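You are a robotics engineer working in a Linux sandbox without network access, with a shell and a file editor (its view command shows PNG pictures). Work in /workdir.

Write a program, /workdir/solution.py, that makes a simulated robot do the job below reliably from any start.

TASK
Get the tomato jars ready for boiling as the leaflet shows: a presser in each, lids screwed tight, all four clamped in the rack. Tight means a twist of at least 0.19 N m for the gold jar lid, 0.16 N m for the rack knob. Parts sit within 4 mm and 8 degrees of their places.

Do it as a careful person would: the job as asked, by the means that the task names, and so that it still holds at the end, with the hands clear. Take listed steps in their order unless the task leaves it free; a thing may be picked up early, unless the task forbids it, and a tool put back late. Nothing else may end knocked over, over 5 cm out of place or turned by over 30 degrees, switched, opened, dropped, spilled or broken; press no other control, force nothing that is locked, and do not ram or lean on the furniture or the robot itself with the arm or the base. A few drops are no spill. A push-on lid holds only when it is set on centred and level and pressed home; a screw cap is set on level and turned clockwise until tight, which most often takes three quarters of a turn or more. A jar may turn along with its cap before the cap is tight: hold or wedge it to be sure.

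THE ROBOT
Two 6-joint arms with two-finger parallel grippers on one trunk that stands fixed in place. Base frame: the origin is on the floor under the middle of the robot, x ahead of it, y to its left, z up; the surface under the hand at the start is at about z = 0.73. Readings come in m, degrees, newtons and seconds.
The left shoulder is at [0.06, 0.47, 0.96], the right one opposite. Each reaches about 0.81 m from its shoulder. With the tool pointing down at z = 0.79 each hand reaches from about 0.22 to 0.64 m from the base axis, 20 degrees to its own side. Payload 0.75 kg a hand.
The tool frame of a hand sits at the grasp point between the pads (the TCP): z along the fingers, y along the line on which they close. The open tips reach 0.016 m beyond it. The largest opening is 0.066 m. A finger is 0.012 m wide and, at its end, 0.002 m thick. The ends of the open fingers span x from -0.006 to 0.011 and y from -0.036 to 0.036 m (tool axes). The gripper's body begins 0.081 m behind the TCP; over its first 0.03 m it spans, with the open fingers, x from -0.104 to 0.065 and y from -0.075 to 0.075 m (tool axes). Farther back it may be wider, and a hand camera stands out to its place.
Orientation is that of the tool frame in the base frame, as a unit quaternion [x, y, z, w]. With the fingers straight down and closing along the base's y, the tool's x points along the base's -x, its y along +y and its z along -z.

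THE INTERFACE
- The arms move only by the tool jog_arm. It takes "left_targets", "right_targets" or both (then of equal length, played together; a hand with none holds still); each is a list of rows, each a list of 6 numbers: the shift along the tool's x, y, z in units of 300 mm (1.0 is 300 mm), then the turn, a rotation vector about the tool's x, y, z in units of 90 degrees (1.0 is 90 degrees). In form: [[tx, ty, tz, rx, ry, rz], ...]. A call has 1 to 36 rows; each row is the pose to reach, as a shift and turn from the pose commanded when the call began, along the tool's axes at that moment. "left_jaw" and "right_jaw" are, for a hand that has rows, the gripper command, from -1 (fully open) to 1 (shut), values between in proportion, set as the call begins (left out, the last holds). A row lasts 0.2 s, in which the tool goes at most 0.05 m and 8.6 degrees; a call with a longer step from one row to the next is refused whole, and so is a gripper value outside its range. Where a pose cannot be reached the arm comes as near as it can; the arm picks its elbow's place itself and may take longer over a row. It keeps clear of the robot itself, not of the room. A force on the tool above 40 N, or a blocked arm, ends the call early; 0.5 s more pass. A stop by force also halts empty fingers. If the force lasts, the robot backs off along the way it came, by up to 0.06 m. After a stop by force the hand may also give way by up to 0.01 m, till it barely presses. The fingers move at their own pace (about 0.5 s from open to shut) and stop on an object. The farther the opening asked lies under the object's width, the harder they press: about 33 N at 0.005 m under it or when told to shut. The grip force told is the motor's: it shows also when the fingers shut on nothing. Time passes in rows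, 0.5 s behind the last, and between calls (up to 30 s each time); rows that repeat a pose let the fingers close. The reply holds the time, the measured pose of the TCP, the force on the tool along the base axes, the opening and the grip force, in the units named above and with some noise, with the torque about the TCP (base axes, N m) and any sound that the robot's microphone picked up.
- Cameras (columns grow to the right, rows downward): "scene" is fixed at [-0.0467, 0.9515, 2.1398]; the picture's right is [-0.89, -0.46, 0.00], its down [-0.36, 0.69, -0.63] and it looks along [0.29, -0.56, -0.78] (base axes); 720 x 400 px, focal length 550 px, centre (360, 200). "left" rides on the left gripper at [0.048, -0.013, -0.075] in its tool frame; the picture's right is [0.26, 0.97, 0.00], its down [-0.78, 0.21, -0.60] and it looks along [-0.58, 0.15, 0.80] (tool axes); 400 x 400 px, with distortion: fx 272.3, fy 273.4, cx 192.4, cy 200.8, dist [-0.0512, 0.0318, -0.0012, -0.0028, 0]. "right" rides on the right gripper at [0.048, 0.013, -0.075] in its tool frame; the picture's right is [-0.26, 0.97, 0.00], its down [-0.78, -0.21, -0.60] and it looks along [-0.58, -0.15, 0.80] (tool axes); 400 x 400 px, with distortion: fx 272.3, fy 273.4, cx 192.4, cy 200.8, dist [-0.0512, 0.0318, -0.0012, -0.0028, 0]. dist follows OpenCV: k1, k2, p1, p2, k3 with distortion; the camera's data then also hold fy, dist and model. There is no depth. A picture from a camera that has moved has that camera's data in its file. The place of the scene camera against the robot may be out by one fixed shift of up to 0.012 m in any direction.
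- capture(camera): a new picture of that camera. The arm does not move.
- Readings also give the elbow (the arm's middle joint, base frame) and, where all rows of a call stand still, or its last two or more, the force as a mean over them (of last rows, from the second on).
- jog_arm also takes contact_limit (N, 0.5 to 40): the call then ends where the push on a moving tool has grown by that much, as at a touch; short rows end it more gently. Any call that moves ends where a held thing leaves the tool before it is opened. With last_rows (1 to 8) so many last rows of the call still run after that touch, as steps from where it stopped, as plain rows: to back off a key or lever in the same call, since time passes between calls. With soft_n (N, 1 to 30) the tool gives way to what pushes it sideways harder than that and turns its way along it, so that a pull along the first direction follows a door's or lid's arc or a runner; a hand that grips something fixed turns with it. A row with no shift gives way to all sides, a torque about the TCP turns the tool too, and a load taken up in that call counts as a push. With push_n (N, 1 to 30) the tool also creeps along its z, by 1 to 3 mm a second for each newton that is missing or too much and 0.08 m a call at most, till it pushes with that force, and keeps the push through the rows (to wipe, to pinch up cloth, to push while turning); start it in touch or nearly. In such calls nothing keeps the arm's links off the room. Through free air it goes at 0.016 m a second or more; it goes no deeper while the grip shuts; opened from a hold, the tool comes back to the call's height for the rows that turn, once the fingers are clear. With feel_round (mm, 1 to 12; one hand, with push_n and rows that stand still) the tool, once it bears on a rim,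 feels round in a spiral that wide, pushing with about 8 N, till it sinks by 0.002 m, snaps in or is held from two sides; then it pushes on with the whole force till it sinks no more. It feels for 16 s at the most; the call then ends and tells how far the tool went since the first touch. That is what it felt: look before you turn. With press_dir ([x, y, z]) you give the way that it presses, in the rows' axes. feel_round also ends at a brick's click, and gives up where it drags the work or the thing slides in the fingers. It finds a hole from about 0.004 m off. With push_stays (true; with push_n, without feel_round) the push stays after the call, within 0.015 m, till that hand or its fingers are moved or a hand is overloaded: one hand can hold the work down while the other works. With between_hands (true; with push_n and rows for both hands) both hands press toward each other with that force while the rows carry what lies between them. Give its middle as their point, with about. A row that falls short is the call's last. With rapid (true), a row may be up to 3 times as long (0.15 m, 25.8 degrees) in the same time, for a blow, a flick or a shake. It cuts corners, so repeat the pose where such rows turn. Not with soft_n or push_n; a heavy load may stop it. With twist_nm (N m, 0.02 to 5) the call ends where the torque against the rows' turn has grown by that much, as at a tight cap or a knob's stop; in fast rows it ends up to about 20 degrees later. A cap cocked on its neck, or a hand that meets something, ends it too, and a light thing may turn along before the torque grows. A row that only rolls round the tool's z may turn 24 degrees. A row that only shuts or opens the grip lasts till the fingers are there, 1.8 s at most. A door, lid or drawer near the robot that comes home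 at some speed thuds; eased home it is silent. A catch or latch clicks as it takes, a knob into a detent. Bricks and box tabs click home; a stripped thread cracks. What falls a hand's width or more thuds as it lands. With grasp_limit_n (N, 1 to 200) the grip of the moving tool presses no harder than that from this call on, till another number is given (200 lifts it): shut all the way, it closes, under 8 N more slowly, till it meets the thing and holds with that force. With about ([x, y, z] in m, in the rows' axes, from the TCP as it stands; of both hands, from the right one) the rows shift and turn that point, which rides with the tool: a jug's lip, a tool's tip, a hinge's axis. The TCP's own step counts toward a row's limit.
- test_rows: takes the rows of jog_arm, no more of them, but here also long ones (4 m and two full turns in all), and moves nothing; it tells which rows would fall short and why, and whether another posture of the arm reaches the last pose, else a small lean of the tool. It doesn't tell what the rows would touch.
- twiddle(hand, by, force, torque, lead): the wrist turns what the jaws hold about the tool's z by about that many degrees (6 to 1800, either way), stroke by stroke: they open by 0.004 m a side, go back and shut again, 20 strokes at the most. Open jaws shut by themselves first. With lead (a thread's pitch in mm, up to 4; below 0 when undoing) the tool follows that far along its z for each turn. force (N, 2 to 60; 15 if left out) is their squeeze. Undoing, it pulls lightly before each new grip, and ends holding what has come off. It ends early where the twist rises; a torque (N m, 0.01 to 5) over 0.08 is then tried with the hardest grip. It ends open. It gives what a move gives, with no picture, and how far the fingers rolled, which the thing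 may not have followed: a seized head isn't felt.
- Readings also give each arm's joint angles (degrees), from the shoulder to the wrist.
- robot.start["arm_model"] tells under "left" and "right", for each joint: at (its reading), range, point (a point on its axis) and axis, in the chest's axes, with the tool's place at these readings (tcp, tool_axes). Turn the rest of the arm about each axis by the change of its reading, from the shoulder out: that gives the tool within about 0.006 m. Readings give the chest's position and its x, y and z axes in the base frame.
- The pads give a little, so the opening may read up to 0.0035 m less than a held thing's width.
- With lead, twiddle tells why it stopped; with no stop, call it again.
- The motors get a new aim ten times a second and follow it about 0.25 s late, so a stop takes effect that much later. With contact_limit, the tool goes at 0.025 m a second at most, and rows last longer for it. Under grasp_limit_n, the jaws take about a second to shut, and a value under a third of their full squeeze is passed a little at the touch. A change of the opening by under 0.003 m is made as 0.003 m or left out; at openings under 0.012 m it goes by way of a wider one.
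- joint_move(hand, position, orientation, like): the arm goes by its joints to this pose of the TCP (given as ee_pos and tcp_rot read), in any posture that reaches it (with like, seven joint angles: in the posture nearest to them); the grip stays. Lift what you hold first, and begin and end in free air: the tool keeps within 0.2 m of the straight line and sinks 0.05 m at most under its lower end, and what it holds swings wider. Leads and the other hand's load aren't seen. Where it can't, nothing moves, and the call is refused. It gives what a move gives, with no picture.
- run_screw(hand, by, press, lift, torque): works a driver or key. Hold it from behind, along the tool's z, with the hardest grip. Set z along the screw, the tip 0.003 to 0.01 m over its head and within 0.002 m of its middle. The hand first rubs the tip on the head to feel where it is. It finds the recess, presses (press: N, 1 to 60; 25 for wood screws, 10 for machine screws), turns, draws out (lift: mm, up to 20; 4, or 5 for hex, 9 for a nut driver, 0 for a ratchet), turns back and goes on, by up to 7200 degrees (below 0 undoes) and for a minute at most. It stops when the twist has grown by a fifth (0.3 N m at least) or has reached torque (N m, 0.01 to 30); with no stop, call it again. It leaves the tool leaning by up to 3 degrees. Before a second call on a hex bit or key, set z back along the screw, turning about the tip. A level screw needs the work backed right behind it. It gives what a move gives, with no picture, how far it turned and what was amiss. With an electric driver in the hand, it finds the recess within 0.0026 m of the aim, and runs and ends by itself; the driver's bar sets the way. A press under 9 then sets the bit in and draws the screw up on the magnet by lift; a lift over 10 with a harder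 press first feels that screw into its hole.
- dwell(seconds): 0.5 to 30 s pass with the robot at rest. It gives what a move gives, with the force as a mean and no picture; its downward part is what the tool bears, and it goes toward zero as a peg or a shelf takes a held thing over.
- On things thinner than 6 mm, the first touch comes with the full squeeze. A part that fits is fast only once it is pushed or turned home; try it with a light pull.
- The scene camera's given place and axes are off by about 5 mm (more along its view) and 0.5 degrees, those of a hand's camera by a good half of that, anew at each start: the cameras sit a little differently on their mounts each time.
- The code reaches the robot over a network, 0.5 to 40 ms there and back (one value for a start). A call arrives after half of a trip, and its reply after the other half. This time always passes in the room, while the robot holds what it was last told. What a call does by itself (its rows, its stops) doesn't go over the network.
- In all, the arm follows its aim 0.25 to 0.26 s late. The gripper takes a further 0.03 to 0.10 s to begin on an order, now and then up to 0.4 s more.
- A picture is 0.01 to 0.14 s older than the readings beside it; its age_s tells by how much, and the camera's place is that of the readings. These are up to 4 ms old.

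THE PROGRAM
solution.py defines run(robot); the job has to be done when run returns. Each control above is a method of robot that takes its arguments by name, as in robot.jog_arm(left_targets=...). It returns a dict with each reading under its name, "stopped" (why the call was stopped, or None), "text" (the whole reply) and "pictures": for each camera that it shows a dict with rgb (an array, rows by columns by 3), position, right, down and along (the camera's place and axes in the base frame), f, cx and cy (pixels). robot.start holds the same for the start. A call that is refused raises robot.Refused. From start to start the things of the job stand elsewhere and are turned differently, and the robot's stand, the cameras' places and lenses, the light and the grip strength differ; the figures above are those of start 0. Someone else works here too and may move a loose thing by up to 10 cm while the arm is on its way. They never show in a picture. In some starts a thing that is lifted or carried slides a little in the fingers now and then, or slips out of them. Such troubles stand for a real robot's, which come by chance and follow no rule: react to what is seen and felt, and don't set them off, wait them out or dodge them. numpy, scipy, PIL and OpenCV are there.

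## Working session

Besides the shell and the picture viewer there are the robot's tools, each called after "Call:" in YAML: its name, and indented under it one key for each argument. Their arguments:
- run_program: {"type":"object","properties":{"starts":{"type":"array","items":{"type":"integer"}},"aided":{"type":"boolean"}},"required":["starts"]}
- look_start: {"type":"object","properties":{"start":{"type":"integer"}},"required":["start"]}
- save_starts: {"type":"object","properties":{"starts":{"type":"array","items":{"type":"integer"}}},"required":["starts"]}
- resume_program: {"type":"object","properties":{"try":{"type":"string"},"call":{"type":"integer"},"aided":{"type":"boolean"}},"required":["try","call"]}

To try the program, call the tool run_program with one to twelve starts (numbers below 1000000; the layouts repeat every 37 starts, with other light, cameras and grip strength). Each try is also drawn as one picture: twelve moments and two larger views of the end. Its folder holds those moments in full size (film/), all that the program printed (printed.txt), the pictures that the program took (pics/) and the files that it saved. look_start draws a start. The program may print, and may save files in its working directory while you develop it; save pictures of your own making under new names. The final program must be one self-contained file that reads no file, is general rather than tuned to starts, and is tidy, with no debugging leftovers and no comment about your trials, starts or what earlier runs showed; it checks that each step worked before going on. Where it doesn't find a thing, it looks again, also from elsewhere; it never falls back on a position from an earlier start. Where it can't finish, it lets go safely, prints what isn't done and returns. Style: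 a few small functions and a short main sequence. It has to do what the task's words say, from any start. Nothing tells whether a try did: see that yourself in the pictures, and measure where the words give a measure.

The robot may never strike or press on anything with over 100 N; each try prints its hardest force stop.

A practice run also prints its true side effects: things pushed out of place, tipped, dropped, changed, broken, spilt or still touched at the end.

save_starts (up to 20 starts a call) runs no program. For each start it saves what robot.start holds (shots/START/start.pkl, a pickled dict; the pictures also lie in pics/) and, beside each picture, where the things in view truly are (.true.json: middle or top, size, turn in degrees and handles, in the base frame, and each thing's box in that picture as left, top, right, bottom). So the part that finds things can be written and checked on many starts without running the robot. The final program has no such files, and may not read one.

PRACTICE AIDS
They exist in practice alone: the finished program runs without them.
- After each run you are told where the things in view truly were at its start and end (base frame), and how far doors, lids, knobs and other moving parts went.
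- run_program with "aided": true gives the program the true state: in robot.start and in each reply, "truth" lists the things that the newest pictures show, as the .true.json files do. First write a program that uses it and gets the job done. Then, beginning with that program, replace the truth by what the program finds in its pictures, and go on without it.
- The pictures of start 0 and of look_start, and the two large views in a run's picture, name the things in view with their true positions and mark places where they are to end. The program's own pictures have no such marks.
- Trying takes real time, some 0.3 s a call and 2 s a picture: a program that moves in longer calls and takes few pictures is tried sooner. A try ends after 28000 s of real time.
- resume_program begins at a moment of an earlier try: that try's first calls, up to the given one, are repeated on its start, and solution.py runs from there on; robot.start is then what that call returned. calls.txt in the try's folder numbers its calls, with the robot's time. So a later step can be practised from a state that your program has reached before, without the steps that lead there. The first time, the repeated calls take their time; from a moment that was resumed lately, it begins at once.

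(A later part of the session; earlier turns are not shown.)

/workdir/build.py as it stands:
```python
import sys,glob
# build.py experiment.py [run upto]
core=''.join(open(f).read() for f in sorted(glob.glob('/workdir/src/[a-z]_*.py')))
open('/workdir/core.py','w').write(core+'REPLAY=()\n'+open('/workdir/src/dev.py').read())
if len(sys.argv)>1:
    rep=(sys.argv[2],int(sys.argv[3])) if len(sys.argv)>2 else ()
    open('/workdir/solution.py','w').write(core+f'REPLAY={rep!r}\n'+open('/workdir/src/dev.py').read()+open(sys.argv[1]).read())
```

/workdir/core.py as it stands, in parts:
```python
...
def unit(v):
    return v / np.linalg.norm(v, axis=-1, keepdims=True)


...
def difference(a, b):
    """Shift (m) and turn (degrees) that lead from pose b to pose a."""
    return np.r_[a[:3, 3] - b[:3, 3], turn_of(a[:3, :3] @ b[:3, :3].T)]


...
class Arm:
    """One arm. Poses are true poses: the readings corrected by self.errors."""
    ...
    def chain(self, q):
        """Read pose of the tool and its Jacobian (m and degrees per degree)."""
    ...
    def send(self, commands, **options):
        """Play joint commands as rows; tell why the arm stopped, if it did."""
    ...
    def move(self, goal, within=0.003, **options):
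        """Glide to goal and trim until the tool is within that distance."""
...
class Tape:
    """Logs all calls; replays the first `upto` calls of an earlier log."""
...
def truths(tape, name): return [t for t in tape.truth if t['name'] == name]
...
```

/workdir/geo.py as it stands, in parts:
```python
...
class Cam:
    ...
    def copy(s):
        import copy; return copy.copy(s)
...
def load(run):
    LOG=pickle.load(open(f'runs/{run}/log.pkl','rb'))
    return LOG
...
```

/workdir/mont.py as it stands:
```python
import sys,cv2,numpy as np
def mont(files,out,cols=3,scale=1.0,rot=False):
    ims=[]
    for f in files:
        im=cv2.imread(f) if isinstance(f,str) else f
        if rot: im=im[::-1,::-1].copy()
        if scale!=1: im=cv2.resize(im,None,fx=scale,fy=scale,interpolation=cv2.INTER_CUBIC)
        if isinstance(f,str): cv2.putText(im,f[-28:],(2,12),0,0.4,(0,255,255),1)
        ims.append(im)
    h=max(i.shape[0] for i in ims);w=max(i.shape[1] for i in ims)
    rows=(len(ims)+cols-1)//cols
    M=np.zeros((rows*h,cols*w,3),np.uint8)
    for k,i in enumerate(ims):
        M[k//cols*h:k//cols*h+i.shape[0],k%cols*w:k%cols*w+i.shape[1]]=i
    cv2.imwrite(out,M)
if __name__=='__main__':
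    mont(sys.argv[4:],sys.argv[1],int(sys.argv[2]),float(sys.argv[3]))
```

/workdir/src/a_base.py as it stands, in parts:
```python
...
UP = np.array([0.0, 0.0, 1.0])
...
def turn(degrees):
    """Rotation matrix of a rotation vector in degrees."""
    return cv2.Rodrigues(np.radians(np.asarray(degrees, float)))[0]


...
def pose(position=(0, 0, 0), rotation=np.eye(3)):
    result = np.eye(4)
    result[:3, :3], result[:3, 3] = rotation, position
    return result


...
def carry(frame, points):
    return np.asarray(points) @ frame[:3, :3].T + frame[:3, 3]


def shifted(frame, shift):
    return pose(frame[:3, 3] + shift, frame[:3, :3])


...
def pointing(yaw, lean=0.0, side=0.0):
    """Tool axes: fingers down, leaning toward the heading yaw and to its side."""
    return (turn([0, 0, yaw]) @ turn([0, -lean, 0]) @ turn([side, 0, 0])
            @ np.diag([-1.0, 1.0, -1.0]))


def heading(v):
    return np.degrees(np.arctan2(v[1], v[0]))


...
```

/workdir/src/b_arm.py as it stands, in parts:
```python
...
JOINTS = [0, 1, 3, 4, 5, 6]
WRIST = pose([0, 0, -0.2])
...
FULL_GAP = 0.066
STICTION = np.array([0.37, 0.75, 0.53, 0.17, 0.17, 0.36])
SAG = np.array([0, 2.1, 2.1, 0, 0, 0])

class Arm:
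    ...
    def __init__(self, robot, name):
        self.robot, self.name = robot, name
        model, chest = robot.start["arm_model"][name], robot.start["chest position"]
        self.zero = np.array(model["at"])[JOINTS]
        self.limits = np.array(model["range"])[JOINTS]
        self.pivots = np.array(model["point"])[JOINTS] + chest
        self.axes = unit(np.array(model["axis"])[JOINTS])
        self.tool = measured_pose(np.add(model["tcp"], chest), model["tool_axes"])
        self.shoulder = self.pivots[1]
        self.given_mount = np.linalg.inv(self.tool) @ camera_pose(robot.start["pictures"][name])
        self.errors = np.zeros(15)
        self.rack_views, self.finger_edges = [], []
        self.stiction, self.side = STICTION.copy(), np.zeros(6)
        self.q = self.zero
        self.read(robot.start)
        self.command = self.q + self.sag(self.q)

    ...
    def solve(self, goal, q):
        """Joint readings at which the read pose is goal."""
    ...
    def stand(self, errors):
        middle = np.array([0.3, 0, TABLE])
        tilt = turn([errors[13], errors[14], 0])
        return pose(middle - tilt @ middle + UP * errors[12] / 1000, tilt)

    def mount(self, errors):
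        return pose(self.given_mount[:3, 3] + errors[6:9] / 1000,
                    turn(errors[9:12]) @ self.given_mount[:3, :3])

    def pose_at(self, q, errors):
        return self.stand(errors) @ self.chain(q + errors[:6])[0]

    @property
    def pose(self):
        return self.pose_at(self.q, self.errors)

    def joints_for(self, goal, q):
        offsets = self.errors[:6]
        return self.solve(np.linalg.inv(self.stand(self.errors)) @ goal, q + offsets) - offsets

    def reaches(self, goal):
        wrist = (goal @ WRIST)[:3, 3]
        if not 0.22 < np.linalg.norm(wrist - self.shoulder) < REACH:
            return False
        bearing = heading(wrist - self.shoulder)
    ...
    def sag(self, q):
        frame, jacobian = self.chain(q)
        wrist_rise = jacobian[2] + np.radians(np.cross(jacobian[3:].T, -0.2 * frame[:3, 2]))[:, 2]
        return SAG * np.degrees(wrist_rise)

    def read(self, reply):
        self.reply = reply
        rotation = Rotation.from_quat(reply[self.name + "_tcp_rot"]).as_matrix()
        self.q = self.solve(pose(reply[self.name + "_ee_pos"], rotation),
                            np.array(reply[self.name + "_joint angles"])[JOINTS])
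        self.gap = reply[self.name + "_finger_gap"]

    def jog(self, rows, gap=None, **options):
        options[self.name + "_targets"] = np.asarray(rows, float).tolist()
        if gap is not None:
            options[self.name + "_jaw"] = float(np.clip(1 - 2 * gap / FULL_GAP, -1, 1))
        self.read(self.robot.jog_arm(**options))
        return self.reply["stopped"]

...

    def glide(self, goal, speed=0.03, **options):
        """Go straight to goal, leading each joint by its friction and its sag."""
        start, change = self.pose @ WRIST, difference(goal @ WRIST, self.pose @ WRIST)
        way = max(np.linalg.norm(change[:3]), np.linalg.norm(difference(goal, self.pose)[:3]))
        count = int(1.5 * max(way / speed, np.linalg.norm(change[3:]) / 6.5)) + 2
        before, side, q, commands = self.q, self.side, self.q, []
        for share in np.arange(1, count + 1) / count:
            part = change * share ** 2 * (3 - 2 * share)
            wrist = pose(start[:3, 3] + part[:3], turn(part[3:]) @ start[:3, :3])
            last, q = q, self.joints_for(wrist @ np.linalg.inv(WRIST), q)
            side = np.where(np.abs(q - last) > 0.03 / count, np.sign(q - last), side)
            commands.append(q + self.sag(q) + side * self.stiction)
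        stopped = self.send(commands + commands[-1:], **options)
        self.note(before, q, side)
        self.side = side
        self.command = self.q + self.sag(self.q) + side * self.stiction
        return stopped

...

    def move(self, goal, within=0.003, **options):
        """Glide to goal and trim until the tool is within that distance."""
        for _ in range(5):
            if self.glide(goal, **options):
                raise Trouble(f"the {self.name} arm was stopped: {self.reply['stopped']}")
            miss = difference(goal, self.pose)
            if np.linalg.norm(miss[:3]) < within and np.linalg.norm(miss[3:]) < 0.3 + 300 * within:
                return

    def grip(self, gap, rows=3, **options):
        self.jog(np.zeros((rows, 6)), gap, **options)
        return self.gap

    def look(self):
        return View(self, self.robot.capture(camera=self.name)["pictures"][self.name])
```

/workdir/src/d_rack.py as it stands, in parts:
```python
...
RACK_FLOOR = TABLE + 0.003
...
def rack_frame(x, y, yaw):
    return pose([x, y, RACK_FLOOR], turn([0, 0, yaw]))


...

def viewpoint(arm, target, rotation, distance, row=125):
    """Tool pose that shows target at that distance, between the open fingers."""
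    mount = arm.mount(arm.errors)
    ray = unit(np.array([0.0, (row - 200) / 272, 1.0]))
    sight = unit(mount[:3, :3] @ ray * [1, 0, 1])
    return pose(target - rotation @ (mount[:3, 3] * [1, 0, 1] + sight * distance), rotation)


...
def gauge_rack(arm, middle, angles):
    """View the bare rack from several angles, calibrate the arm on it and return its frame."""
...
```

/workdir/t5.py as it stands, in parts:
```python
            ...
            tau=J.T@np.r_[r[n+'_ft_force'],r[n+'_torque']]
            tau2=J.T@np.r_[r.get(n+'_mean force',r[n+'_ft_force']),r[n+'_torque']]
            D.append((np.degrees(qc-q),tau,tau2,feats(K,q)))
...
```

```bash
cd /workdir && head -8 runs/007_start0/printed.txt; python - <<'EOF'
from core import *
log=pickle.load(open('runs/007_start0/log.pkl','rb'))
for i,(n,kw,r) in enumerate(log):
    if n=='jog_arm' and i>17:
        t=r['text'].split('\n')
        print(i,len(kw['right_targets']),r['time'],[l for l in t if not l.startswith(('left','right_','right joints','chest','time'))],r['right_joint angles'],r['right_ft_force'])
EOF
python mont.py v/a.png 4 0.9 runs/007_start0/pics/0[01][1-9]_right.png runs/007_start0/pics/010_right.png
```

```text
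True [ 0.44 -0.03  0.74]
7 [ 0.02  0.46 -0.13 -4.34 -0.47  4.37 -0.34 -0.85  2.3  -0.05 -0.24  0.1  -2.67  0.11 -0.26] [ 11.84 -13.34 -61.  ] -4.4049242064501115 -93.0
0 dq [-0.01 -0.41  0.52  0.14 -0.36  0.02] rev [0 0 0 0 0 0] over [ 0.01  0.09  0.15 -0.1  -0.03  0.04] miss [-0.09 -0.74  0.01]
1 dq [-0.01 -0.15  0.16 -0.13 -0.11 -0.1 ] rev [0 0 0 1 0 0] over [ 0.01 -0.15 -0.16 -0.13 -0.11 -0.1 ] miss [-0.38  0.4  -0.58]
2 dq [-0.04  0.44 -0.74 -0.11  0.39 -0.03] rev [1 1 1 0 1 0] over [ 0.3  -0.45 -0.69  0.1  -0.44  0.28] miss [ 2.27 -2.32  0.58]
3 dq [ 7.75 -6.16 12.92 -2.28 -5.2   9.22] rev [1 1 1 0 1 1] over [ 0.14 -0.41 -0.69 -0.22 -0.22  0.19] miss [-1.08  2.68 -0.09]
4 dq [ 0.01  0.37 -0.63 -0.06 -0.2  -0.08] rev [0 1 1 0 0 1] over [ 0.04  0.02  0.17  0.22 -0.08 -0.03] miss [0.56 0.3  0.69]
5 dq [-0.06  0.15 -0.21 -0.08  0.13 -0.07] rev [1 0 0 0 1 0] over [ 0.01 -0.13 -0.23 -0.07 -0.17  0.1 ] miss [-0.31 -0.31 -0.07]
19 10 36.0 [] [62.8, 37.9, 0.0, 58.8, 4.4, 83.9, -1.6] [8.4, 14.1, -0.5]
20 3 37.2 [] [62.8, 37.4, 0.0, 59.5, 4.4, 83.6, -1.6] [9.5, 17.8, 0.4]
21 3 38.3 [] [62.8, 37.4, 0.0, 59.5, 4.4, 83.6, -1.6] [7.0, 14.4, -0.8]
22 3 39.5 [] [62.5, 37.4, 0.0, 59.4, 4.3, 83.6, -2.0] [-8.4, -14.5, -3.0]
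23 6 41.2 [] [70.4, 31.7, 0.0, 71.6, 2.1, 78.6, 7.4] [7.1, 15.0, 0.0]
24 3 42.4 [] [70.4, 32.1, 0.0, 70.8, 1.8, 78.5, 7.4] [-2.7, -10.1, -0.7]
25 3 43.5 [] [70.4, 32.1, 0.0, 70.8, 1.8, 78.5, 7.3] [-3.3, -6.2, 0.3]
26 6 45.2 [] [62.7, 37.2, 0.0, 59.7, 4.6, 83.7, -1.5] [-8.8, -15.3, -2.7]
27 3 46.4 [] [63.1, 36.9, 0.0, 60.5, 4.6, 82.9, -1.2] [10.1, 18.0, 0.5]
28 3 47.5 [] [63.2, 36.6, 0.0, 61.1, 4.3, 82.6, -1.4] [6.3, 11.6, -1.7]
29 6 49.3 [] [59.4, 52.7, 0.0, 30.7, 7.8, 99.6, -10.4] [-13.3, -20.5, -4.2]
30 3 50.4 [] [59.5, 52.8, 0.0, 30.4, 7.7, 99.7, -10.3] [4.3, 5.2, -0.3]
31 5 52.0 [] [62.9, 38.0, 0.0, 58.7, 4.6, 84.1, -1.8] [10.3, 17.3, 1.9]
32 3 53.1 [] [62.9, 37.0, 0.0, 60.4, 4.3, 83.5, -1.4] [8.7, 17.7, 1.0]
33 3 54.3 [] [62.6, 37.6, 0.0, 59.0, 4.4, 84.5, -1.6] [-8.9, -14.6, -2.8]
34 4 55.6 [] [60.2, 39.2, 0.0, 53.2, 0.6, 91.1, -6.7] [-9.2, -14.3, -2.8]
35 3 56.8 [] [60.7, 41.1, 0.0, 49.9, 0.6, 92.8, -6.2] [-8.7, -18.3, -3.6]
36 3 57.9 [] [60.9, 41.1, 0.0, 49.9, 0.4, 92.7, -6.1] [11.3, 18.7, 1.6]
37 4 59.3 [] [62.9, 37.3, 0.0, 59.8, 4.6, 83.2, -1.6] [9.7, 17.1, 0.5]
38 3 60.4 [] [63.1, 38.3, 0.0, 57.9, 4.5, 84.4, -1.5] [-8.0, -16.5, -2.0]
39 3 61.5 [] [63.1, 38.4, 0.0, 57.7, 4.5, 84.5, -1.8] [-5.8, -10.3, -1.4]
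40 4 62.9 [] [63.4, 32.7, 0.0, 66.3, 0.8, 83.9, -3.0] [9.1, 15.8, 1.1]
41 3 64.0 [] [64.0, 32.4, 0.0, 67.1, 0.8, 83.7, -2.3] [8.8, 15.5, 0.3]
42 3 65.2 [] [63.9, 32.2, 0.0, 67.3, 1.0, 83.4, -2.5] [5.5, 11.2, -0.9]
```

View /workdir/v/a.png

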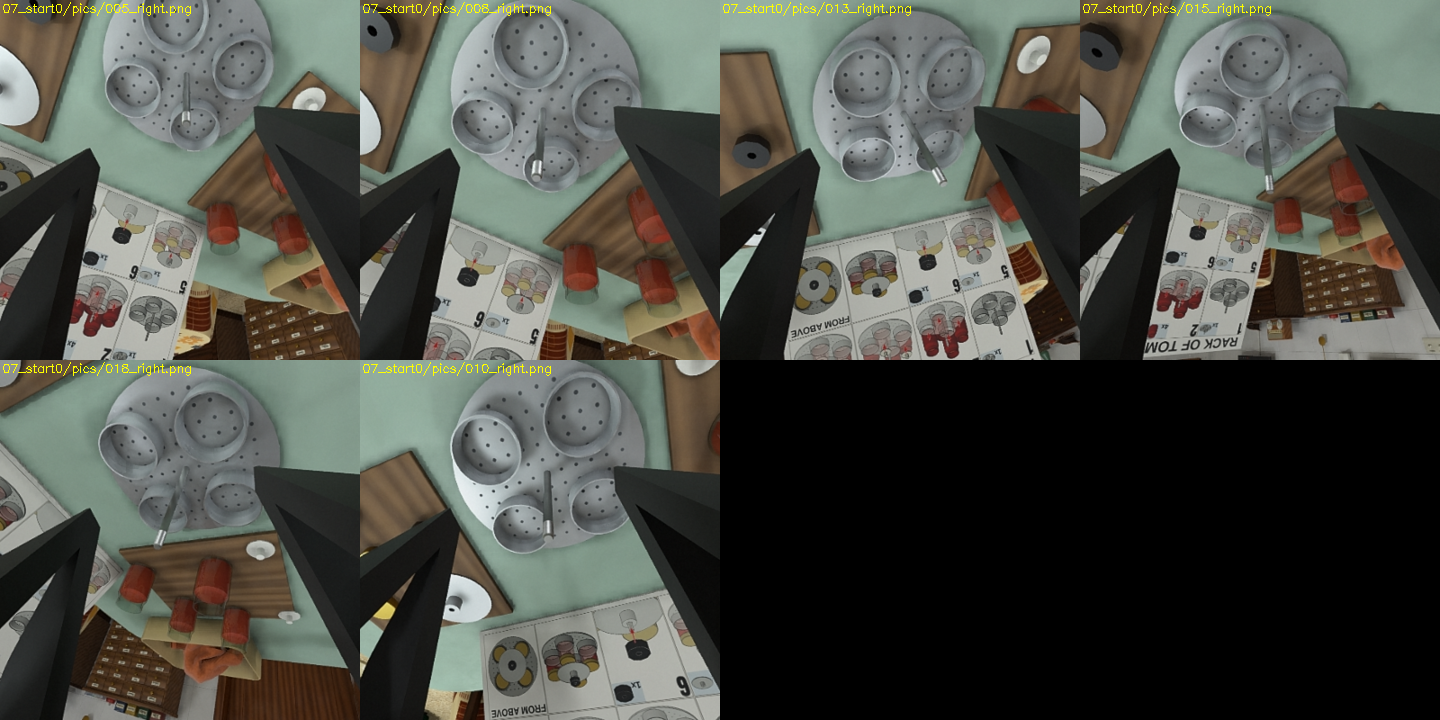

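```bash
cd /workdir && cat > e2.py <<'EOF'
def main(robot):
    L,R=Arm(robot,'left'),Arm(robot,'right')
    L.move(pose([0.28,0.36,1.0],pointing(-20)),within=0.02)
    R.move(pose([0.28,-0.01,0.88],pointing(60)),within=0.02)
    c0=R.command.copy();out=[]
    for v,step in(([1,0,0,0,0,0],0.12),([0,1,0,0,0,0],0.25),([0,0,1,0,0,0],0.2),([0,0,0,1,1,1],0.12)):
        for k in [2,4,6,8,10,10,10,9,8,7,6,5,4,3,2,1,0,-1,-1,0,1,2,3,4,5,6,7,8,9,10,0]:
            c=c0+np.array(v)*step*k
            R.send([c,c,c]);out.append((c,R.q,R.reply['right_ft_force'],R.reply['right_torque']))
        c0=c
    pickle.dump(out,open('sw.pkl','wb'))
EOF
python build.py e2.py
```

```text
(no output)
```

Call:
run_program:
  starts: [0]

```text
start 0: the program ran to its end; ended at 149 s after 126 calls; force stops 0; side effects: none; picture: runs/008_start0/film.png
truly, at the start (base frame, m): boiling rack middle [0.456, -0.041, 0.794], turned -93.0 degrees; small tomato jar middle [0.481, 0.145, 0.779], turned -45.0 degrees; jar presser middle [0.402, 0.113, 0.746], turned -90.0 degrees; small tomato jar middle [0.591, 0.274, 0.779], turned 78.0 degrees; jar presser middle [0.309, 0.285, 0.738], turned 3.0 degrees; small tomato jar middle [0.634, 0.146, 0.779], turned 171.0 degrees; jar presser middle [0.386, 0.323, 0.746], turned -42.0 degrees; small tomato jar middle [0.488, 0.314, 0.779], turned -77.0 degrees; jar presser middle [0.275, 0.18, 0.738], turned -7.0 degrees; clamp plate middle [0.595, -0.251, 0.748], turned -92.0 degrees; gold jar lid middle [0.403, -0.304, 0.744], turned 41.0 degrees; gold jar lid middle [0.252, -0.263, 0.736], turned 178.0 degrees; gold jar lid middle [0.56, -0.375, 0.744], turned 90.0 degrees; gold jar lid middle [0.489, -0.306, 0.744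], turned -92.0 degrees; rack knob middle [0.468, -0.21, 0.748], turned -93.0 degrees; tomato jar board middle [0.515, 0.215, 0.734], turned -90.0 degrees
truly, at the end (base frame, m): boiling rack middle [0.456, -0.041, 0.794], turned -93.0 degrees; small tomato jar middle [0.481, 0.145, 0.779], turned -45.0 degrees; jar presser middle [0.402, 0.113, 0.746], turned -90.0 degrees; small tomato jar middle [0.591, 0.274, 0.779], turned 78.0 degrees; jar presser middle [0.309, 0.285, 0.738], turned 3.0 degrees; small tomato jar middle [0.634, 0.146, 0.779], turned 171.0 degrees; jar presser middle [0.386, 0.323, 0.746], turned -42.0 degrees; small tomato jar middle [0.488, 0.314, 0.779], turned -77.0 degrees; jar presser middle [0.275, 0.18, 0.738], turned -7.0 degrees; clamp plate middle [0.595, -0.251, 0.748], turned -92.0 degrees; gold jar lid middle [0.403, -0.304, 0.744], turned 41.0 degrees; gold jar lid middle [0.252, -0.263, 0.736], turned 178.0 degrees; gold jar lid middle [0.56, -0.375, 0.744], turned 90.0 degrees; gold jar lid middle [0.489, -0.306, 0.744], turned -92.0 degrees; rack knob middle [0.468, -0.21, 0.748], turned -93.0 degrees; tomato jar board middle [0.515, 0.215, 0.734], turned -90.0 degrees
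```

```bash
cd /workdir && python - <<'EOF'
from core import *
o=pickle.load(open('runs/008_start0/sw.pkl','rb'))
for b in range(4):
    seg=o[b*31:(b+1)*31];c0,q0=seg[0][:2]
    C=np.array([s[0]-c0 for s in seg]);Q=np.array([s[1]-q0 for s in seg])
    js=[[0],[1],[2],[3,4,5]][b]
    print('c ',C[:,js[0]])
    for j in js: print('q%d'%j,Q[:,j])
    print('others max',np.abs(Q).max(0))
    print('|F|',np.round([np.dot(s[2],unit(np.array(seg[4][2])-seg[17][2])) for s in seg]))
EOF
```

```text
c  [ 0.    0.24  0.48  0.72  0.96  0.96  0.96  0.84  0.72  0.6   0.48  0.36  0.24  0.12  0.   -0.12 -0.24 -0.36 -0.36 -0.24 -0.12  0.    0.12  0.24  0.36  0.48  0.6   0.72  0.84  0.96 -0.24]
q0 [0.   0.11 0.35 0.71 0.9  0.9  0.9  0.9  0.9  0.9  0.93 0.93 0.9  0.83 0.57 0.57 0.42 0.3  0.3  0.3  0.27 0.27 0.27 0.27 0.31 0.5  0.58 0.71 0.83 0.9  0.5 ]
others max [0.93 0.26 0.62 0.33 0.38 0.55]
|F| [-14. -14. -15.  -2.  -0.   0.  -0.  -1.  -3.   0.  -7.  -6.  -6. -12.  -7.  -7. -11. -11. -11. -11.  -8. -11. -11.  -9. -14.  -9.  -7.  -5.  -1.   1.  -5.]
c  [ 0.    0.5   1.    1.5   2.    2.    2.    1.75  1.5   1.25  1.    0.75  0.5   0.25  0.   -0.25 -0.5  -0.75 -0.75 -0.5  -0.25  0.    0.25  0.5   0.75  1.    1.25  1.5   1.75  2.   -0.5 ]
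q1 [0.   0.37 0.71 1.4  2.01 2.01 2.01 1.95 1.89 1.96 1.91 1.9  1.99 1.91 1.64 1.46 1.25 0.79 0.79 0.71 0.77 0.68 0.76 0.67 0.76 0.95 1.17 1.32 1.42 1.67 1.08]
others max [0.18 2.01 0.31 0.2  0.52 0.11]
|F| [ 13.   8.   0.   7.   7.   8.   8.  10.   4.   6.  -4.   4.  -9.  -3.  -7.  -2.  -3. -12. -11.  -1.  -6.  -4.  -7.  -2.   9.   5.   7.   3.   2.   4.  -9.]
c  [ 0.   0.4  0.8  1.2  1.6  1.6  1.6  1.4  1.2  1.   0.8  0.6  0.4  0.2  0.  -0.2 -0.4 -0.6 -0.6 -0.4 -0.2  0.   0.2  0.4  0.6  0.8  1.   1.2  1.4  1.6 -0.4]
q2 [ 0.    0.4   0.74  0.95  1.07  1.07  1.07  1.24  1.22  1.22  1.06  1.13  1.05  0.57  0.68  0.43 -0.08 -0.26 -0.26 -0.22 -0.24  0.18  0.08  0.16  0.31  0.7   0.88  1.08  1.02  1.53 -0.18]
others max [0.05 0.09 1.53 0.27 0.68 0.12]
|F| [17. 16.  8. 13. 14. 11. 11.  5.  6. -0. -5.  8. -5. -6.  2. -5. -6.  2.  2. 12. 11. 16.  7. 15. 13.  6. 14. 15. 13. 10. -7.]
c  [ 0.    0.24  0.48  0.72  0.96  0.96  0.96  0.84  0.72  0.6   0.48  0.36  0.24  0.12  0.   -0.12 -0.24 -0.36 -0.36 -0.24 -0.12  0.    0.12  0.24  0.36  0.48  0.6   0.72  0.84  0.96 -0.24]
q3 [ 0.    0.21  0.75  0.89  1.13  1.13  1.13  1.13  1.06  0.66  0.66  0.39  0.39  0.58  0.3   0.3  -0.01 -0.01 -0.01 -0.01  0.07  0.07  0.27  0.27  0.38  0.57  0.62  0.62  0.62  0.93  0.37]
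q4 [ 0.    0.28  0.19  0.41  0.53  0.53  0.53  0.53  0.42  0.76  0.76  0.35  0.35  0.15 -0.2  -0.19 -0.82 -0.82 -0.82 -0.82 -0.34 -0.28 -0.05 -0.05  0.32  0.18  0.38  0.39  0.41  0.63 -0.07]
q5 [0.   0.36 0.55 0.78 1.   1.   1.   1.   1.05 1.05 1.05 1.12 1.12 0.48 0.59 0.58 0.3  0.3  0.3  0.3  0.26 0.26 0.18 0.18 0.45 0.32 0.7  0.8  0.8  1.06 0.23]
others max [0.06 0.08 0.13 1.13 0.82 1.12]
|F| [  2.   1. -10.  -4.  -4.  -4.  -4.  -5. -10.   2.   2.  -5.   4.   3.  -8.  -1. -14. -14. -15. -15.  -2. -11.   3.  -8.   0. -10.  -3.  -6. -13.  -7.  -3.]
```

```bash
cd /workdir && python - <<'EOF'
from core import *
o=pickle.load(open('runs/008_start0/sw.pkl','rb'))
log=pickle.load(open('runs/008_start0/log.pkl','rb'))
t=Tape(None,'008_start0');R=Arm(t,'right')
c0,q0=o[0][:2];P0=R.chain(q0)[0];C0=R.chain(c0)[0]
for i in list(range(0,31))+list(range(31,45)):
    c,q=o[i][:2]
    print(i,'dc',c-c0,'dq',q-q0,'P',difference(R.chain(q)[0],P0)*np.r_[[1000]*3,1,1,1],log[i+3][2]['right_joint angles'])
EOF
```

```text
0 dc [0. 0. 0. 0. 0. 0.] dq [0. 0. 0. 0. 0. 0.] P [0. 0. 0. 0. 0. 0.] [64.7, 35.9, 0.0, 71.9, 0.2, 72.3, 4.5]
1 dc [0.24 0.   0.   0.   0.   0.  ] dq [ 0.11  0.15 -0.31  0.33  0.22 -0.41] P [-1.6   1.4   0.2   0.08  0.31  0.41] [64.9, 36.0, 0.0, 71.6, 0.3, 72.6, 4.2]
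2 dc [0.48 0.   0.   0.   0.   0.  ] dq [ 0.35  0.23 -0.49  0.24  0.38 -0.29] P [-3.2   2.4   0.4  -0.02  0.26  0.57] [65.1, 36.0, 0.0, 71.5, 0.3, 72.7, 4.2]
3 dc [0.72 0.   0.   0.   0.   0.  ] dq [ 0.71  0.19 -0.46  0.23 -0.02 -0.34] P [-5.5   4.9   0.6   0.36  0.07  0.98] [65.4, 36.0, 0.0, 71.5, 0.3, 72.3, 4.2]
4 dc [0.96 0.   0.   0.   0.   0.  ] dq [ 0.9   0.19 -0.4   0.26 -0.24 -0.41] P [-7.    6.1   0.3   0.51  0.03  1.24] [65.6, 36.0, 0.0, 71.5, 0.3, 72.2, 4.2]
5 dc [0.96 0.   0.   0.   0.   0.  ] dq [ 0.9   0.19 -0.4   0.26 -0.24 -0.41] P [-7.    6.1   0.3   0.51  0.03  1.24] [65.6, 36.0, 0.0, 71.5, 0.3, 72.2, 4.2]
6 dc [0.96 0.   0.   0.   0.   0.  ] dq [ 0.9   0.19 -0.4   0.26 -0.24 -0.41] P [-7.    6.1   0.3   0.51  0.03  1.24] [65.6, 36.0, 0.0, 71.5, 0.3, 72.2, 4.2]
7 dc [0.84 0.   0.   0.   0.   0.  ] dq [ 0.9   0.19 -0.4   0.26 -0.24 -0.41] P [-7.    6.1   0.3   0.51  0.03  1.24] [65.6, 36.0, 0.0, 71.5, 0.3, 72.2, 4.2]
8 dc [0.72 0.   0.   0.   0.   0.  ] dq [ 0.9   0.19 -0.4   0.26 -0.24 -0.41] P [-7.    6.1   0.3   0.51  0.03  1.24] [65.6, 36.0, 0.0, 71.5, 0.3, 72.2, 4.2]
9 dc [0.6 0.  0.  0.  0.  0. ] dq [ 0.9   0.19 -0.4   0.26 -0.24 -0.41] P [-7.    6.1   0.3   0.51  0.03  1.24] [65.6, 36.0, 0.0, 71.5, 0.3, 72.2, 4.2]
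10 dc [0.48 0.   0.   0.   0.   0.  ] dq [ 0.93  0.18 -0.44  0.13  0.03 -0.35] P [-7.1   5.3   0.6   0.26  0.02  1.24] [65.6, 36.0, 0.0, 71.5, 0.2, 72.4, 4.2]
11 dc [0.36 0.   0.   0.   0.   0.  ] dq [ 0.93  0.18 -0.44  0.13  0.03 -0.35] P [-7.1   5.3   0.6   0.26  0.02  1.24] [65.6, 36.0, 0.0, 71.5, 0.2, 72.4, 4.2]
12 dc [0.24 0.   0.   0.   0.   0.  ] dq [ 0.9   0.18 -0.44  0.2   0.13 -0.4 ] P [-7.2   5.    0.6   0.2   0.12  1.24] [65.6, 36.0, 0.0, 71.5, 0.2, 72.5, 4.2]
13 dc [0.12 0.   0.   0.   0.   0.  ] dq [ 0.83  0.2  -0.46  0.2   0.13 -0.31] P [-6.6   4.8   0.5   0.2   0.12  1.08] [65.6, 36.0, 0.0, 71.5, 0.2, 72.5, 4.2]
14 dc [0. 0. 0. 0. 0. 0.] dq [ 0.57  0.15 -0.35  0.2   0.07 -0.32] P [-4.6   3.6   0.4   0.2   0.12  0.82] [65.3, 36.0, 0.0, 71.5, 0.3, 72.5, 4.2]
15 dc [-0.12  0.    0.    0.    0.    0.  ] dq [ 0.57  0.15 -0.35  0.2   0.07 -0.32] P [-4.6   3.6   0.4   0.2   0.12  0.82] [65.3, 36.0, 0.0, 71.5, 0.3, 72.5, 4.2]
16 dc [-0.24  0.    0.    0.    0.    0.  ] dq [ 0.42  0.16 -0.38  0.2   0.09 -0.37] P [-3.4   3.1   0.5   0.2   0.12  0.73] [65.1, 36.0, 0.0, 71.5, 0.3, 72.6, 4.2]
17 dc [-0.36  0.    0.    0.    0.    0.  ] dq [ 0.3   0.15 -0.34  0.2   0.07 -0.48] P [-2.5   2.6   0.4   0.2   0.12  0.73] [65.0, 36.0, 0.0, 71.5, 0.3, 72.6, 4.1]
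18 dc [-0.36  0.    0.    0.    0.    0.  ] dq [ 0.3   0.15 -0.34  0.2   0.07 -0.48] P [-2.5   2.6   0.4   0.2   0.12  0.73] [65.0, 36.0, 0.0, 71.5, 0.3, 72.6, 4.1]
19 dc [-0.24  0.    0.    0.    0.    0.  ] dq [ 0.3   0.15 -0.34  0.2   0.07 -0.48] P [-2.5   2.6   0.4   0.2   0.12  0.73] [65.0, 36.0, 0.0, 71.5, 0.3, 72.6, 4.1]
20 dc [-0.12  0.    0.    0.    0.    0.  ] dq [ 0.27  0.2  -0.43  0.27  0.2  -0.53] P [-2.5   2.5   0.4   0.14  0.21  0.73] [65.0, 36.0, 0.0, 71.5, 0.3, 72.6, 4.1]
21 dc [0. 0. 0. 0. 0. 0.] dq [ 0.27  0.2  -0.43  0.27  0.2  -0.53] P [-2.5   2.5   0.4   0.14  0.21  0.73] [65.0, 36.0, 0.0, 71.5, 0.3, 72.6, 4.1]
22 dc [0.12 0.   0.   0.   0.   0.  ] dq [ 0.27  0.19 -0.44  0.27  0.21 -0.53] P [-2.5   2.5   0.5   0.14  0.21  0.73] [65.0, 36.0, 0.0, 71.5, 0.3, 72.6, 4.1]
23 dc [0.24 0.   0.   0.   0.   0.  ] dq [ 0.27  0.19 -0.44  0.27  0.21 -0.53] P [-2.5   2.5   0.5   0.14  0.21  0.73] [65.0, 36.0, 0.0, 71.5, 0.3, 72.6, 4.1]
24 dc [0.36 0.   0.   0.   0.   0.  ] dq [ 0.31  0.13 -0.32  0.17  0.23 -0.41] P [-2.7   2.    0.5   0.04  0.16  0.67] [65.0, 36.0, 0.0, 71.5, 0.2, 72.7, 4.1]
25 dc [0.48 0.   0.   0.   0.   0.  ] dq [ 0.5   0.12 -0.39  0.17  0.3  -0.38] P [-4.2   2.8   0.9   0.04  0.16  0.82] [65.2, 36.0, 0.0, 71.4, 0.2, 72.7, 4.1]
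26 dc [0.6 0.  0.  0.  0.  0. ] dq [ 0.58  0.13 -0.36  0.17  0.25 -0.45] P [-4.9   3.1   0.6   0.04  0.16  0.98] [65.3, 36.0, 0.0, 71.4, 0.2, 72.7, 4.1]
27 dc [0.72 0.   0.   0.   0.   0.  ] dq [ 0.71  0.12 -0.33  0.1   0.15 -0.4 ] P [-5.6   3.7   0.6   0.1   0.06  1.08] [65.4, 36.0, 0.0, 71.4, 0.2, 72.7, 4.1]
28 dc [0.84 0.   0.   0.   0.   0.  ] dq [ 0.83  0.26 -0.62  0.16 -0.02 -0.55] P [-6.    5.9   0.8   0.41 -0.03  1.34] [65.6, 36.0, 0.0, 71.4, 0.2, 72.2, 4.1]
29 dc [0.96 0.   0.   0.   0.   0.  ] dq [ 0.9   0.22 -0.55  0.09 -0.15 -0.36] P [-6.3   6.2   0.8   0.47 -0.12  1.24] [65.6, 36.0, 0.0, 71.4, 0.2, 72.2, 4.1]
30 dc [-0.24  0.    0.    0.    0.    0.  ] dq [ 0.5   0.22 -0.55  0.03  0.17 -0.44] P [-3.3   3.6   0.8   0.16 -0.04  0.92] [65.2, 36.1, 0.0, 71.4, 0.1, 72.5, 4.1]
31 dc [-0.24  0.5   0.    0.    0.    0.  ] dq [ 0.49  0.6  -0.42  0.11  0.18 -0.46] P [-4.    2.6  -3.2  -0.27  0.24  0.92] [65.2, 36.5, 0.0, 71.4, 0.2, 72.6, 4.1]
32 dc [-0.24  1.    0.    0.    0.    0.  ] dq [ 0.43  0.97 -0.41  0.11 -0.21 -0.53] P [-3.2   3.   -6.6  -0.27  0.24  0.92] [65.2, 36.9, 0.0, 71.4, 0.1, 72.3, 4.1]
33 dc [-0.24  1.5   0.    0.    0.    0.  ] dq [ 0.45  1.3  -0.53  0.08 -0.27 -0.49] P [-3.2   3.3  -9.   -0.43  0.28  0.92] [65.2, 37.1, 0.0, 71.4, 0.2, 72.1, 4.1]
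34 dc [-0.24  2.    0.    0.    0.    0.  ] dq [ 0.44  2.   -0.5   0.13  0.09 -0.43] P [ -4.3    1.   -15.3   -1.38   0.79   0.83] [65.2, 37.8, 0.0, 71.4, 0.1, 72.5, 4.1]
35 dc [-0.24  2.5   0.    0.    0.    0.  ] dq [ 0.46  2.61 -0.63  0.11  0.18 -0.46] P [ -4.7    0.4  -20.1   -1.91   1.01   0.88] [65.2, 38.4, 0.0, 71.4, 0.2, 72.4, 4.1]
36 dc [-0.24  2.5   0.    0.    0.    0.  ] dq [ 0.46  2.61 -0.63  0.11  0.18 -0.46] P [ -4.7    0.4  -20.1   -1.91   1.01   0.88] [65.2, 38.4, 0.0, 71.4, 0.2, 72.4, 4.1]
37 dc [-0.24  2.5   0.    0.    0.    0.  ] dq [ 0.46  2.61 -0.63  0.11  0.18 -0.46] P [ -4.7    0.4  -20.1   -1.91   1.01   0.88] [65.2, 38.4, 0.0, 71.4, 0.2, 72.4, 4.1]
38 dc [-0.24  2.25  0.    0.    0.    0.  ] dq [ 0.45  2.55 -0.53  0.08  0.3  -0.4 ] P [ -4.9   -0.4  -20.    -2.07   1.06   0.83] [65.1, 38.4, 0.0, 71.4, 0.2, 72.6, 4.1]
39 dc [-0.24  2.    0.    0.    0.    0.  ] dq [ 0.44  2.48 -0.41  0.11  0.09 -0.42] P [ -4.8   -0.2  -20.    -1.91   1.01   0.83] [65.1, 38.4, 0.0, 71.4, 0.2, 72.6, 4.1]
40 dc [-0.24  1.75  0.    0.    0.    0.  ] dq [ 0.42  2.56 -0.54  0.14  0.4  -0.45] P [ -5.    -0.7  -20.    -2.12   1.15   0.83] [65.1, 38.4, 0.0, 71.4, 0.2, 72.7, 4.1]
41 dc [-0.24  1.5   0.    0.    0.    0.  ] dq [ 0.4   2.51 -0.53  0.14  0.02 -0.47] P [ -4.2    0.4  -19.7   -1.75   0.97   0.83] [65.1, 38.4, 0.0, 71.3, 0.2, 72.4, 4.1]
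42 dc [-0.24  1.25  0.    0.    0.    0.  ] dq [ 0.4   2.5  -0.5   0.1   0.16 -0.46] P [ -4.4   -0.2  -19.7   -1.91   1.01   0.83] [65.1, 38.4, 0.0, 71.3, 0.2, 72.7, 4.1]
43 dc [-0.24  1.    0.    0.    0.    0.  ] dq [ 0.41  2.59 -0.73  0.14  0.14 -0.46] P [ -4.1    0.9  -19.4   -1.75   0.97   0.83] [65.1, 38.4, 0.0, 71.3, 0.2, 72.4, 4.1]
44 dc [-0.24  0.75  0.    0.    0.    0.  ] dq [ 0.38  2.51 -0.56  0.2   0.15 -0.51] P [ -4.4    0.2  -19.5   -1.81   1.07   0.83] [65.1, 38.4, 0.0, 71.3, 0.2, 72.6, 4.1]
```

```bash
cd /workdir && python - <<'EOF'
s=open('src/b_arm.py').read()
a=s.index("    def read(self, reply):");b=s.index("    def jog(self")
s=s[:a]+'''    def read(self, reply):
        """Take the joint readings, refined by the finer reading of the tool's position."""
        q = np.array(reply[self.name + "_joint angles"])[JOINTS]
        frame, jacobian = self.chain(q)
        levers, miss = jacobian[:3], reply[self.name + "_ee_pos"] - frame[:3, 3]
        self.q = q + levers.T @ np.linalg.solve(levers @ levers.T + 4e-6 * np.eye(3), miss)
        self.reply, self.gap = reply, reply[self.name + "_finger_gap"]

'''+s[b:]
a=s.index("    def glide(self");b=s.index("    def move(self")
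s=s[:a]+'''    def path(self, goal, speed):
        """Joint readings along a way on which the wrist goes straight, eased at both ends."""
        start, change = self.pose @ WRIST, difference(goal @ WRIST, self.pose @ WRIST)
        way = max(np.linalg.norm(change[:3]), np.linalg.norm(difference(goal, self.pose)[:3]))
        count = int(1.5 * max(way / speed, np.linalg.norm(change[3:]) / 6)) + 2
        joints = [self.q]
        for share in np.arange(1, count + 1) / count:
            part = change * share ** 2 * (3 - 2 * share)
            wrist = pose(start[:3, 3] + part[:3], turn(part[3:]) @ start[:3, :3])
            joints.append(self.joints_for(wrist @ np.linalg.inv(WRIST), joints[-1]))
        return np.array(joints)

    def glide(self, goal, speed=0.03, **options):
        """Go to goal, leading each joint by its friction and its sag."""
        joints = self.path(goal, speed)
        travel = joints[-1] - joints[0]
        moving = np.ptp(joints, axis=0) > SLACK
        side, commands = np.where(moving, self.side, 0.5 * self.side), []
        for last, q in zip(joints, joints[1:]):
            side = np.where(moving & (np.abs(q - last) > 0.01), np.sign(q - last), side)
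            commands.append(q + self.sag(q) + side * self.stiction)
        stopped = self.send(commands + commands[-1:], **options)
        beyond = (self.q - joints[-1]) * side
        reversed_freely = moving & (side * self.side == -1) & (np.abs(travel) < 6) & (np.abs(beyond) < 0.6)
        self.stiction = np.clip(self.stiction - 0.12 * beyond * reversed_freely, 0.7 * STICTION, 1.3 * STICTION)
        self.side = side
        self.command = self.q + self.sag(self.q) + side * self.stiction
        return stopped

'''+s[b:]
s=s.replace('''SAG = np''','''SLACK = np.array([0.03, 0.04, 0.06, 0.12, 0.1, 0.2])
SAG = np''')
s=s.replace('''        return pose(middle - tilt @ middle + UP * errors[12] / 1000, tilt)''','''        return self.frame @ pose(middle - tilt @ middle + UP * errors[12] / 1000, tilt)''')
s=s.replace('''        self.errors = np.zeros(15)
''','''        self.errors, self.frame = np.zeros(15), np.eye(4)
''')
s=s.replace('''        self.shoulder = self.pivots[1]
''','')
s=s.replace('''        self.q = self.zero
''','')
s=s.replace('''    def joints_for(self''','''    @property
    def shoulder(self):
        return carry(self.stand(self.errors), self.pivots[1])

    def joints_for(self''')
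s=s.replace("for _ in range(5):\n            if self.glide","for _ in range(8):\n            if self.glide")
open('src/b_arm.py','w').write(s)
s=open('src/d_rack.py').read()
s=s.replace("distance, row=125)","distance, row=135)")
open('src/d_rack.py','w').write(s)
EOF
cat > e3.py <<'EOF'
def park(arm):
    s=1 if arm.name=='left' else -1
    arm.move(pose([0.28,0.36*s,1.0],pointing(-20*s)),within=0.02)
ANG=[(0,0,0),(-60,-15,0),(-35,10,15),(0,20,0),(35,10,-15),(60,-15,0),(0,-25,0)]
def T(robot,name):
    robot.capture(camera='scene'); return truths(robot,name)
def align(arm,rack,t):
    yaw=heading(rack[:3,0]);yaw+=(t['yaw']-yaw+45)%90-45
    arm.frame=rack_frame(*t['centre'][:2],yaw)@np.linalg.inv(rack)@arm.frame
def rep(tag,arm):
    r=arm.reply;n=arm.name
    extra=[l for l in r['text'].split('\n') if not l.startswith(('left_','right_','right joints','left joints','chest','time'))]
    print(arm.robot.n,tag,arm.pose[:3,3]*1000,'gap %.1f'%(arm.gap*1000),r[n+'_grip_force'],'F',r.get(n+'_mean force',r[n+'_ft_force']),'T',r[n+'_torque'],extra)
def main(robot):
    L,R=Arm(robot,'left'),Arm(robot,'right')
    park(L);park(R)
    t=T(robot,'boiling rack')[0];mid=np.array([*t['centre'][:2],RACK_FLOOR])
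    rack=gauge_rack(R,mid,ANG[1:6:2]+ANG[:1]);align(R,rack,t);print(R.errors)
    b=heading(mid-R.shoulder)
    for lean in range(0,50,2):
        rot=pointing(b,lean)
        g=pose(mid+[0,0,0.095],rot)
        if R.reaches(g) and R.reaches(shifted(g,[0,0,0.03])): break
    print('lean',lean)
    R.move(shifted(g,-rot[:,2]*0.08),within=0.003);R.look()
    R.move(g,within=0.0015,speed=0.015);rep('at',R);R.look()
    R.grip(0);rep('grip',R);R.look()
    R.glide(shifted(g,[0,0,0.02]),speed=0.01);rep('lift',R);R.look()
    R.move(shifted(g,[0,0,0.02]));rep('lift',R);print(T(robot,'boiling rack'))
    spot=np.array([0.28,-0.008,RACK_FLOOR]);g2=shifted(g,spot-mid)
    R.move(shifted(g2,[0,0,0.02]),speed=0.02);rep('carry',R);print(T(robot,'boiling rack'))
    R.glide(shifted(g2,[0,0,-0.003]),speed=0.005);rep('down',R)
    R.grip(FULL_GAP);rep('open',R)
    R.move(shifted(g2,-rot[:,2]*0.1),within=0.02)
    t=T(robot,'boiling rack')[0];print(t);mid=np.array([*t['centre'][:2],RACK_FLOOR])
    rack=gauge_rack(R,mid,ANG);print(R.errors,(rack[:3,3]-mid)*1000);align(R,rack,t)
    park(R)
    rack=gauge_rack(L,mid,ANG);print(L.errors,(rack[:3,3]-mid)*1000);align(L,rack,t)
    print('n',robot.n)
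    MORE(robot,L,R,rack_frame(*mid[:2],(t['yaw']+45)%90-45))
def MORE(*a): pass
EOF
python build.py e3.py
```

```text
(no output)
```

Call:
run_program:
  starts: [0]
  aided: true

```text
start 0: the program ran to its end; ended at 83 s after 47 calls; force stops 0; side effects: none; picture: runs/009_start0/film.png
truly, at the start (base frame, m): boiling rack middle [0.456, -0.041, 0.794], turned -93.0 degrees; small tomato jar middle [0.481, 0.145, 0.779], turned -45.0 degrees; jar presser middle [0.402, 0.113, 0.746], turned -90.0 degrees; small tomato jar middle [0.591, 0.274, 0.779], turned 78.0 degrees; jar presser middle [0.309, 0.285, 0.738], turned 3.0 degrees; small tomato jar middle [0.634, 0.146, 0.779], turned 171.0 degrees; jar presser middle [0.386, 0.323, 0.746], turned -42.0 degrees; small tomato jar middle [0.488, 0.314, 0.779], turned -77.0 degrees; jar presser middle [0.275, 0.18, 0.738], turned -7.0 degrees; clamp plate middle [0.595, -0.251, 0.748], turned -92.0 degrees; gold jar lid middle [0.403, -0.304, 0.744], turned 41.0 degrees; gold jar lid middle [0.252, -0.263, 0.736], turned 178.0 degrees; gold jar lid middle [0.56, -0.375, 0.744], turned 90.0 degrees; gold jar lid middle [0.489, -0.306, 0.744], turned -92.0 degrees; rack knob middle [0.468, -0.21, 0.748], turned -93.0 degrees; tomato jar board middle [0.515, 0.215, 0.734], turned -90.0 degrees
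truly, at the end (base frame, m): boiling rack middle [0.265, 0.049, 0.794], turned -100.0 degrees; small tomato jar middle [0.481, 0.145, 0.779], turned -45.0 degrees; jar presser middle [0.402, 0.113, 0.746], turned -90.0 degrees; small tomato jar middle [0.591, 0.274, 0.779], turned 78.0 degrees; jar presser middle [0.309, 0.285, 0.738], turned 3.0 degrees; small tomato jar middle [0.634, 0.146, 0.779], turned 171.0 degrees; jar presser middle [0.386, 0.323, 0.746], turned -42.0 degrees; small tomato jar middle [0.488, 0.314, 0.779], turned -77.0 degrees; jar presser middle [0.275, 0.18, 0.738], turned -7.0 degrees; clamp plate middle [0.595, -0.251, 0.748], turned -92.0 degrees; gold jar lid middle [0.403, -0.304, 0.744], turned 41.0 degrees; gold jar lid middle [0.252, -0.263, 0.736], turned 178.0 degrees; gold jar lid middle [0.56, -0.375, 0.744], turned 90.0 degrees; gold jar lid middle [0.489, -0.306, 0.744], turned -92.0 degrees; rack knob middle [0.468, -0.21, 0.748], turned -93.0 degrees; tomato jar board middle [0.515, 0.215, 0.734], turned -90.0 degrees
[ 0.02  0.44 -0.07 -4.35 -0.61  4.32 -0.38 -0.89  2.25 -0.06 -0.2   0.08 -2.79  0.06 -0.28]
lean 0
14 at [456.6  -40.82 827.99] gap 66.0 0.1 F [3.5, 2.3, 3.3] T [-0.08, 0.14, 0.11] []
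16 grip [455.9  -41.04 825.64] gap 7.4 32.8 F [3.31, 2.46, 4.0] T [-0.15, 0.12, 0.06] []
18 lift [454.77 -42.47 843.2 ] gap 7.4 33.1 F [-7.4, -8.1, -9.7] T [0.14, -0.13, 0.13] []
21 lift [456.25 -41.86 849.37] gap 7.4 33.1 F [-0.7, 0.4, -13.1] T [0.17, 0.02, 0.06] []
[{'name': 'boiling rack', 'centre': [0.457, -0.041, 0.817], 'size': [0.204, 0.204, 0.127], 'yaw': -93.0, 'tilt': 0, 'foot_top_z': [0.753, 0.881]}]
23 carry [281.16  -8.38 849.26] gap 7.4 33.1 F [10.6, 17.9, -9.8] T [-0.04, 0.19, 0.13] []
[{'name': 'boiling rack', 'centre': [0.282, -0.008, 0.817], 'size': [0.204, 0.204, 0.127], 'yaw': -93.0, 'tilt': 1, 'foot_top_z': [0.751, 0.882]}]
25 down [280.43  -5.92 829.41] gap 7.4 33.2 F [0.0, 1.5, -2.0] T [-0.15, 0.04, -0.14] []
26 open [279.54  -6.19 829.27] gap 66.0 0.1 F [-2.12, -4.47, -0.27] T [0.07, -0.13, -0.12] []
{'name': 'boiling rack', 'centre': [0.281, -0.005, 0.794], 'size': [0.204, 0.204, 0.127], 'yaw': -93.0, 'tilt': 0, 'foot_top_z': [0.73, 0.857]}
[-6.67  0.51 -0.17 -4.24 -0.59  4.57 -0.41 -0.98  2.19 -0.12 -0.17  0.06 -2.88 -0.06 -0.29] [42.67 26.75  0.  ]
Traceback (most recent call last):
  File "solution.py", line 539, in run
    try: main(tape)
         ~~~~^^^^^^
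  File "solution.py", line 579, in main
    rack=gauge_rack(L,mid,ANG);print(L.errors,(rack[:3,3]-mid)*1000);align(L,rack,t)
  File "solution.py", line 485, in gauge_rack
    arm.move(reachable_viewpoint(arm, middle, swing, lean, side), within=0.02)
             ~~~~~~~~~~~~~~~~~~~^^^^^^^^^^^^^^^^^^^^^^^^^^^^^^^^
  File "solution.py", line 478, in reachable_viewpoint
    raise Trouble(f"the {arm.name} arm cannot look there")
<run_path>.Trouble: the left arm cannot look there
```

```bash
cd /workdir && python - <<'EOF'
from core import *
log=pickle.load(open('runs/009_start0/log.pkl','rb'))
for i,(n,kw,r) in enumerate(log):
    if i<26: continue
    t=[t for t in r.get('truth',[]) if t['name']=='boiling rack']
    print(i,n,len(kw.get('right_targets',[])),r.get('right_ee_pos'),r.get('right_joint angles'),t and (t[0]['centre'],t[0]['yaw']))
EOF
```

```text
26 jog_arm 3 [0.2801, -0.0098, 0.8362] [62.8, 39.1, 0.0, 74.4, 4.5, 66.8, 13.0] ([0.281, -0.005, 0.794], -93.0)
27 jog_arm 7 [0.2809, -0.0111, 0.9425] [62.5, 32.0, 0.0, 65.9, 4.6, 81.4, 12.4] ([0.281, -0.005, 0.794], -93.0)
28 capture 0 None None ([0.281, -0.005, 0.794], -93.0)
29 jog_arm 7 [0.2523, -0.0655, 0.9362] [62.6, 20.6, 0.0, 85.7, 4.7, 74.2, -4.5] ([0.281, -0.005, 0.794], -93.0)
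30 capture 0 None None ([0.281, -0.005, 0.794], -93.0)
31 jog_arm 18 [0.2721, -0.0085, 0.9374] [58.7, 39.3, 0.0, 56.2, 17.2, 93.5, 51.2] ([0.281, -0.005, 0.794], -93.0)
32 capture 0 None None ([0.281, -0.005, 0.794], -93.0)
33 jog_arm 12 [0.2163, -0.1087, 0.9333] [61.4, 1.7, 0.0, 115.5, 14.2, 46.9, 22.4] ([0.265, 0.049, 0.794], -100.0)
34 capture 0 None None ([0.265, 0.049, 0.794], -100.0)
35 jog_arm 12 [0.2082, -0.0995, 0.9264] [66.7, 2.0, 0.0, 116.4, 4.4, 42.7, -4.5] ([0.265, 0.049, 0.794], -100.0)
36 capture 0 None None ([0.265, 0.049, 0.794], -100.0)
37 jog_arm 11 [0.236, -0.0737, 0.9287] [67.6, 9.2, 0.0, 105.7, -4.4, 49.3, -32.4] ([0.265, 0.049, 0.794], -100.0)
38 capture 0 None None ([0.265, 0.049, 0.794], -100.0)
39 jog_arm 12 [0.2816, 0.023, 0.9351] [67.1, 46.9, 0.0, 40.9, -3.6, 97.7, -61.1] ([0.265, 0.049, 0.794], -100.0)
40 capture 0 None None ([0.265, 0.049, 0.794], -100.0)
41 jog_arm 17 [0.2553, 0.0208, 0.9342] [66.6, 48.5, 0.0, 38.5, 4.5, 103.3, -4.4] ([0.265, 0.049, 0.794], -100.0)
42 capture 0 None None ([0.265, 0.049, 0.794], -100.0)
43 jog_arm 21 [0.2156, -0.3036, 1.0077] [43.2, -24.1, 0.0, 124.0, 4.3, 80.2, 27.4] ([0.265, 0.049, 0.794], -100.0)
44 jog_arm 0 [0.2156, -0.3037, 1.0077] [43.2, -24.1, 0.0, 124.0, 4.3, 80.2, 27.4] ([0.265, 0.049, 0.794], -100.0)
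45 capture 0 None None ([0.265, 0.049, 0.794], -100.0)
46 jog_arm 0 [0.2156, -0.3037, 1.0077] [43.2, -24.1, 0.0, 124.0, 4.3, 80.2, 27.4] ([0.265, 0.049, 0.794], -100.0)
47 capture 0 None None ([0.265, 0.049, 0.794], -100.0)
```

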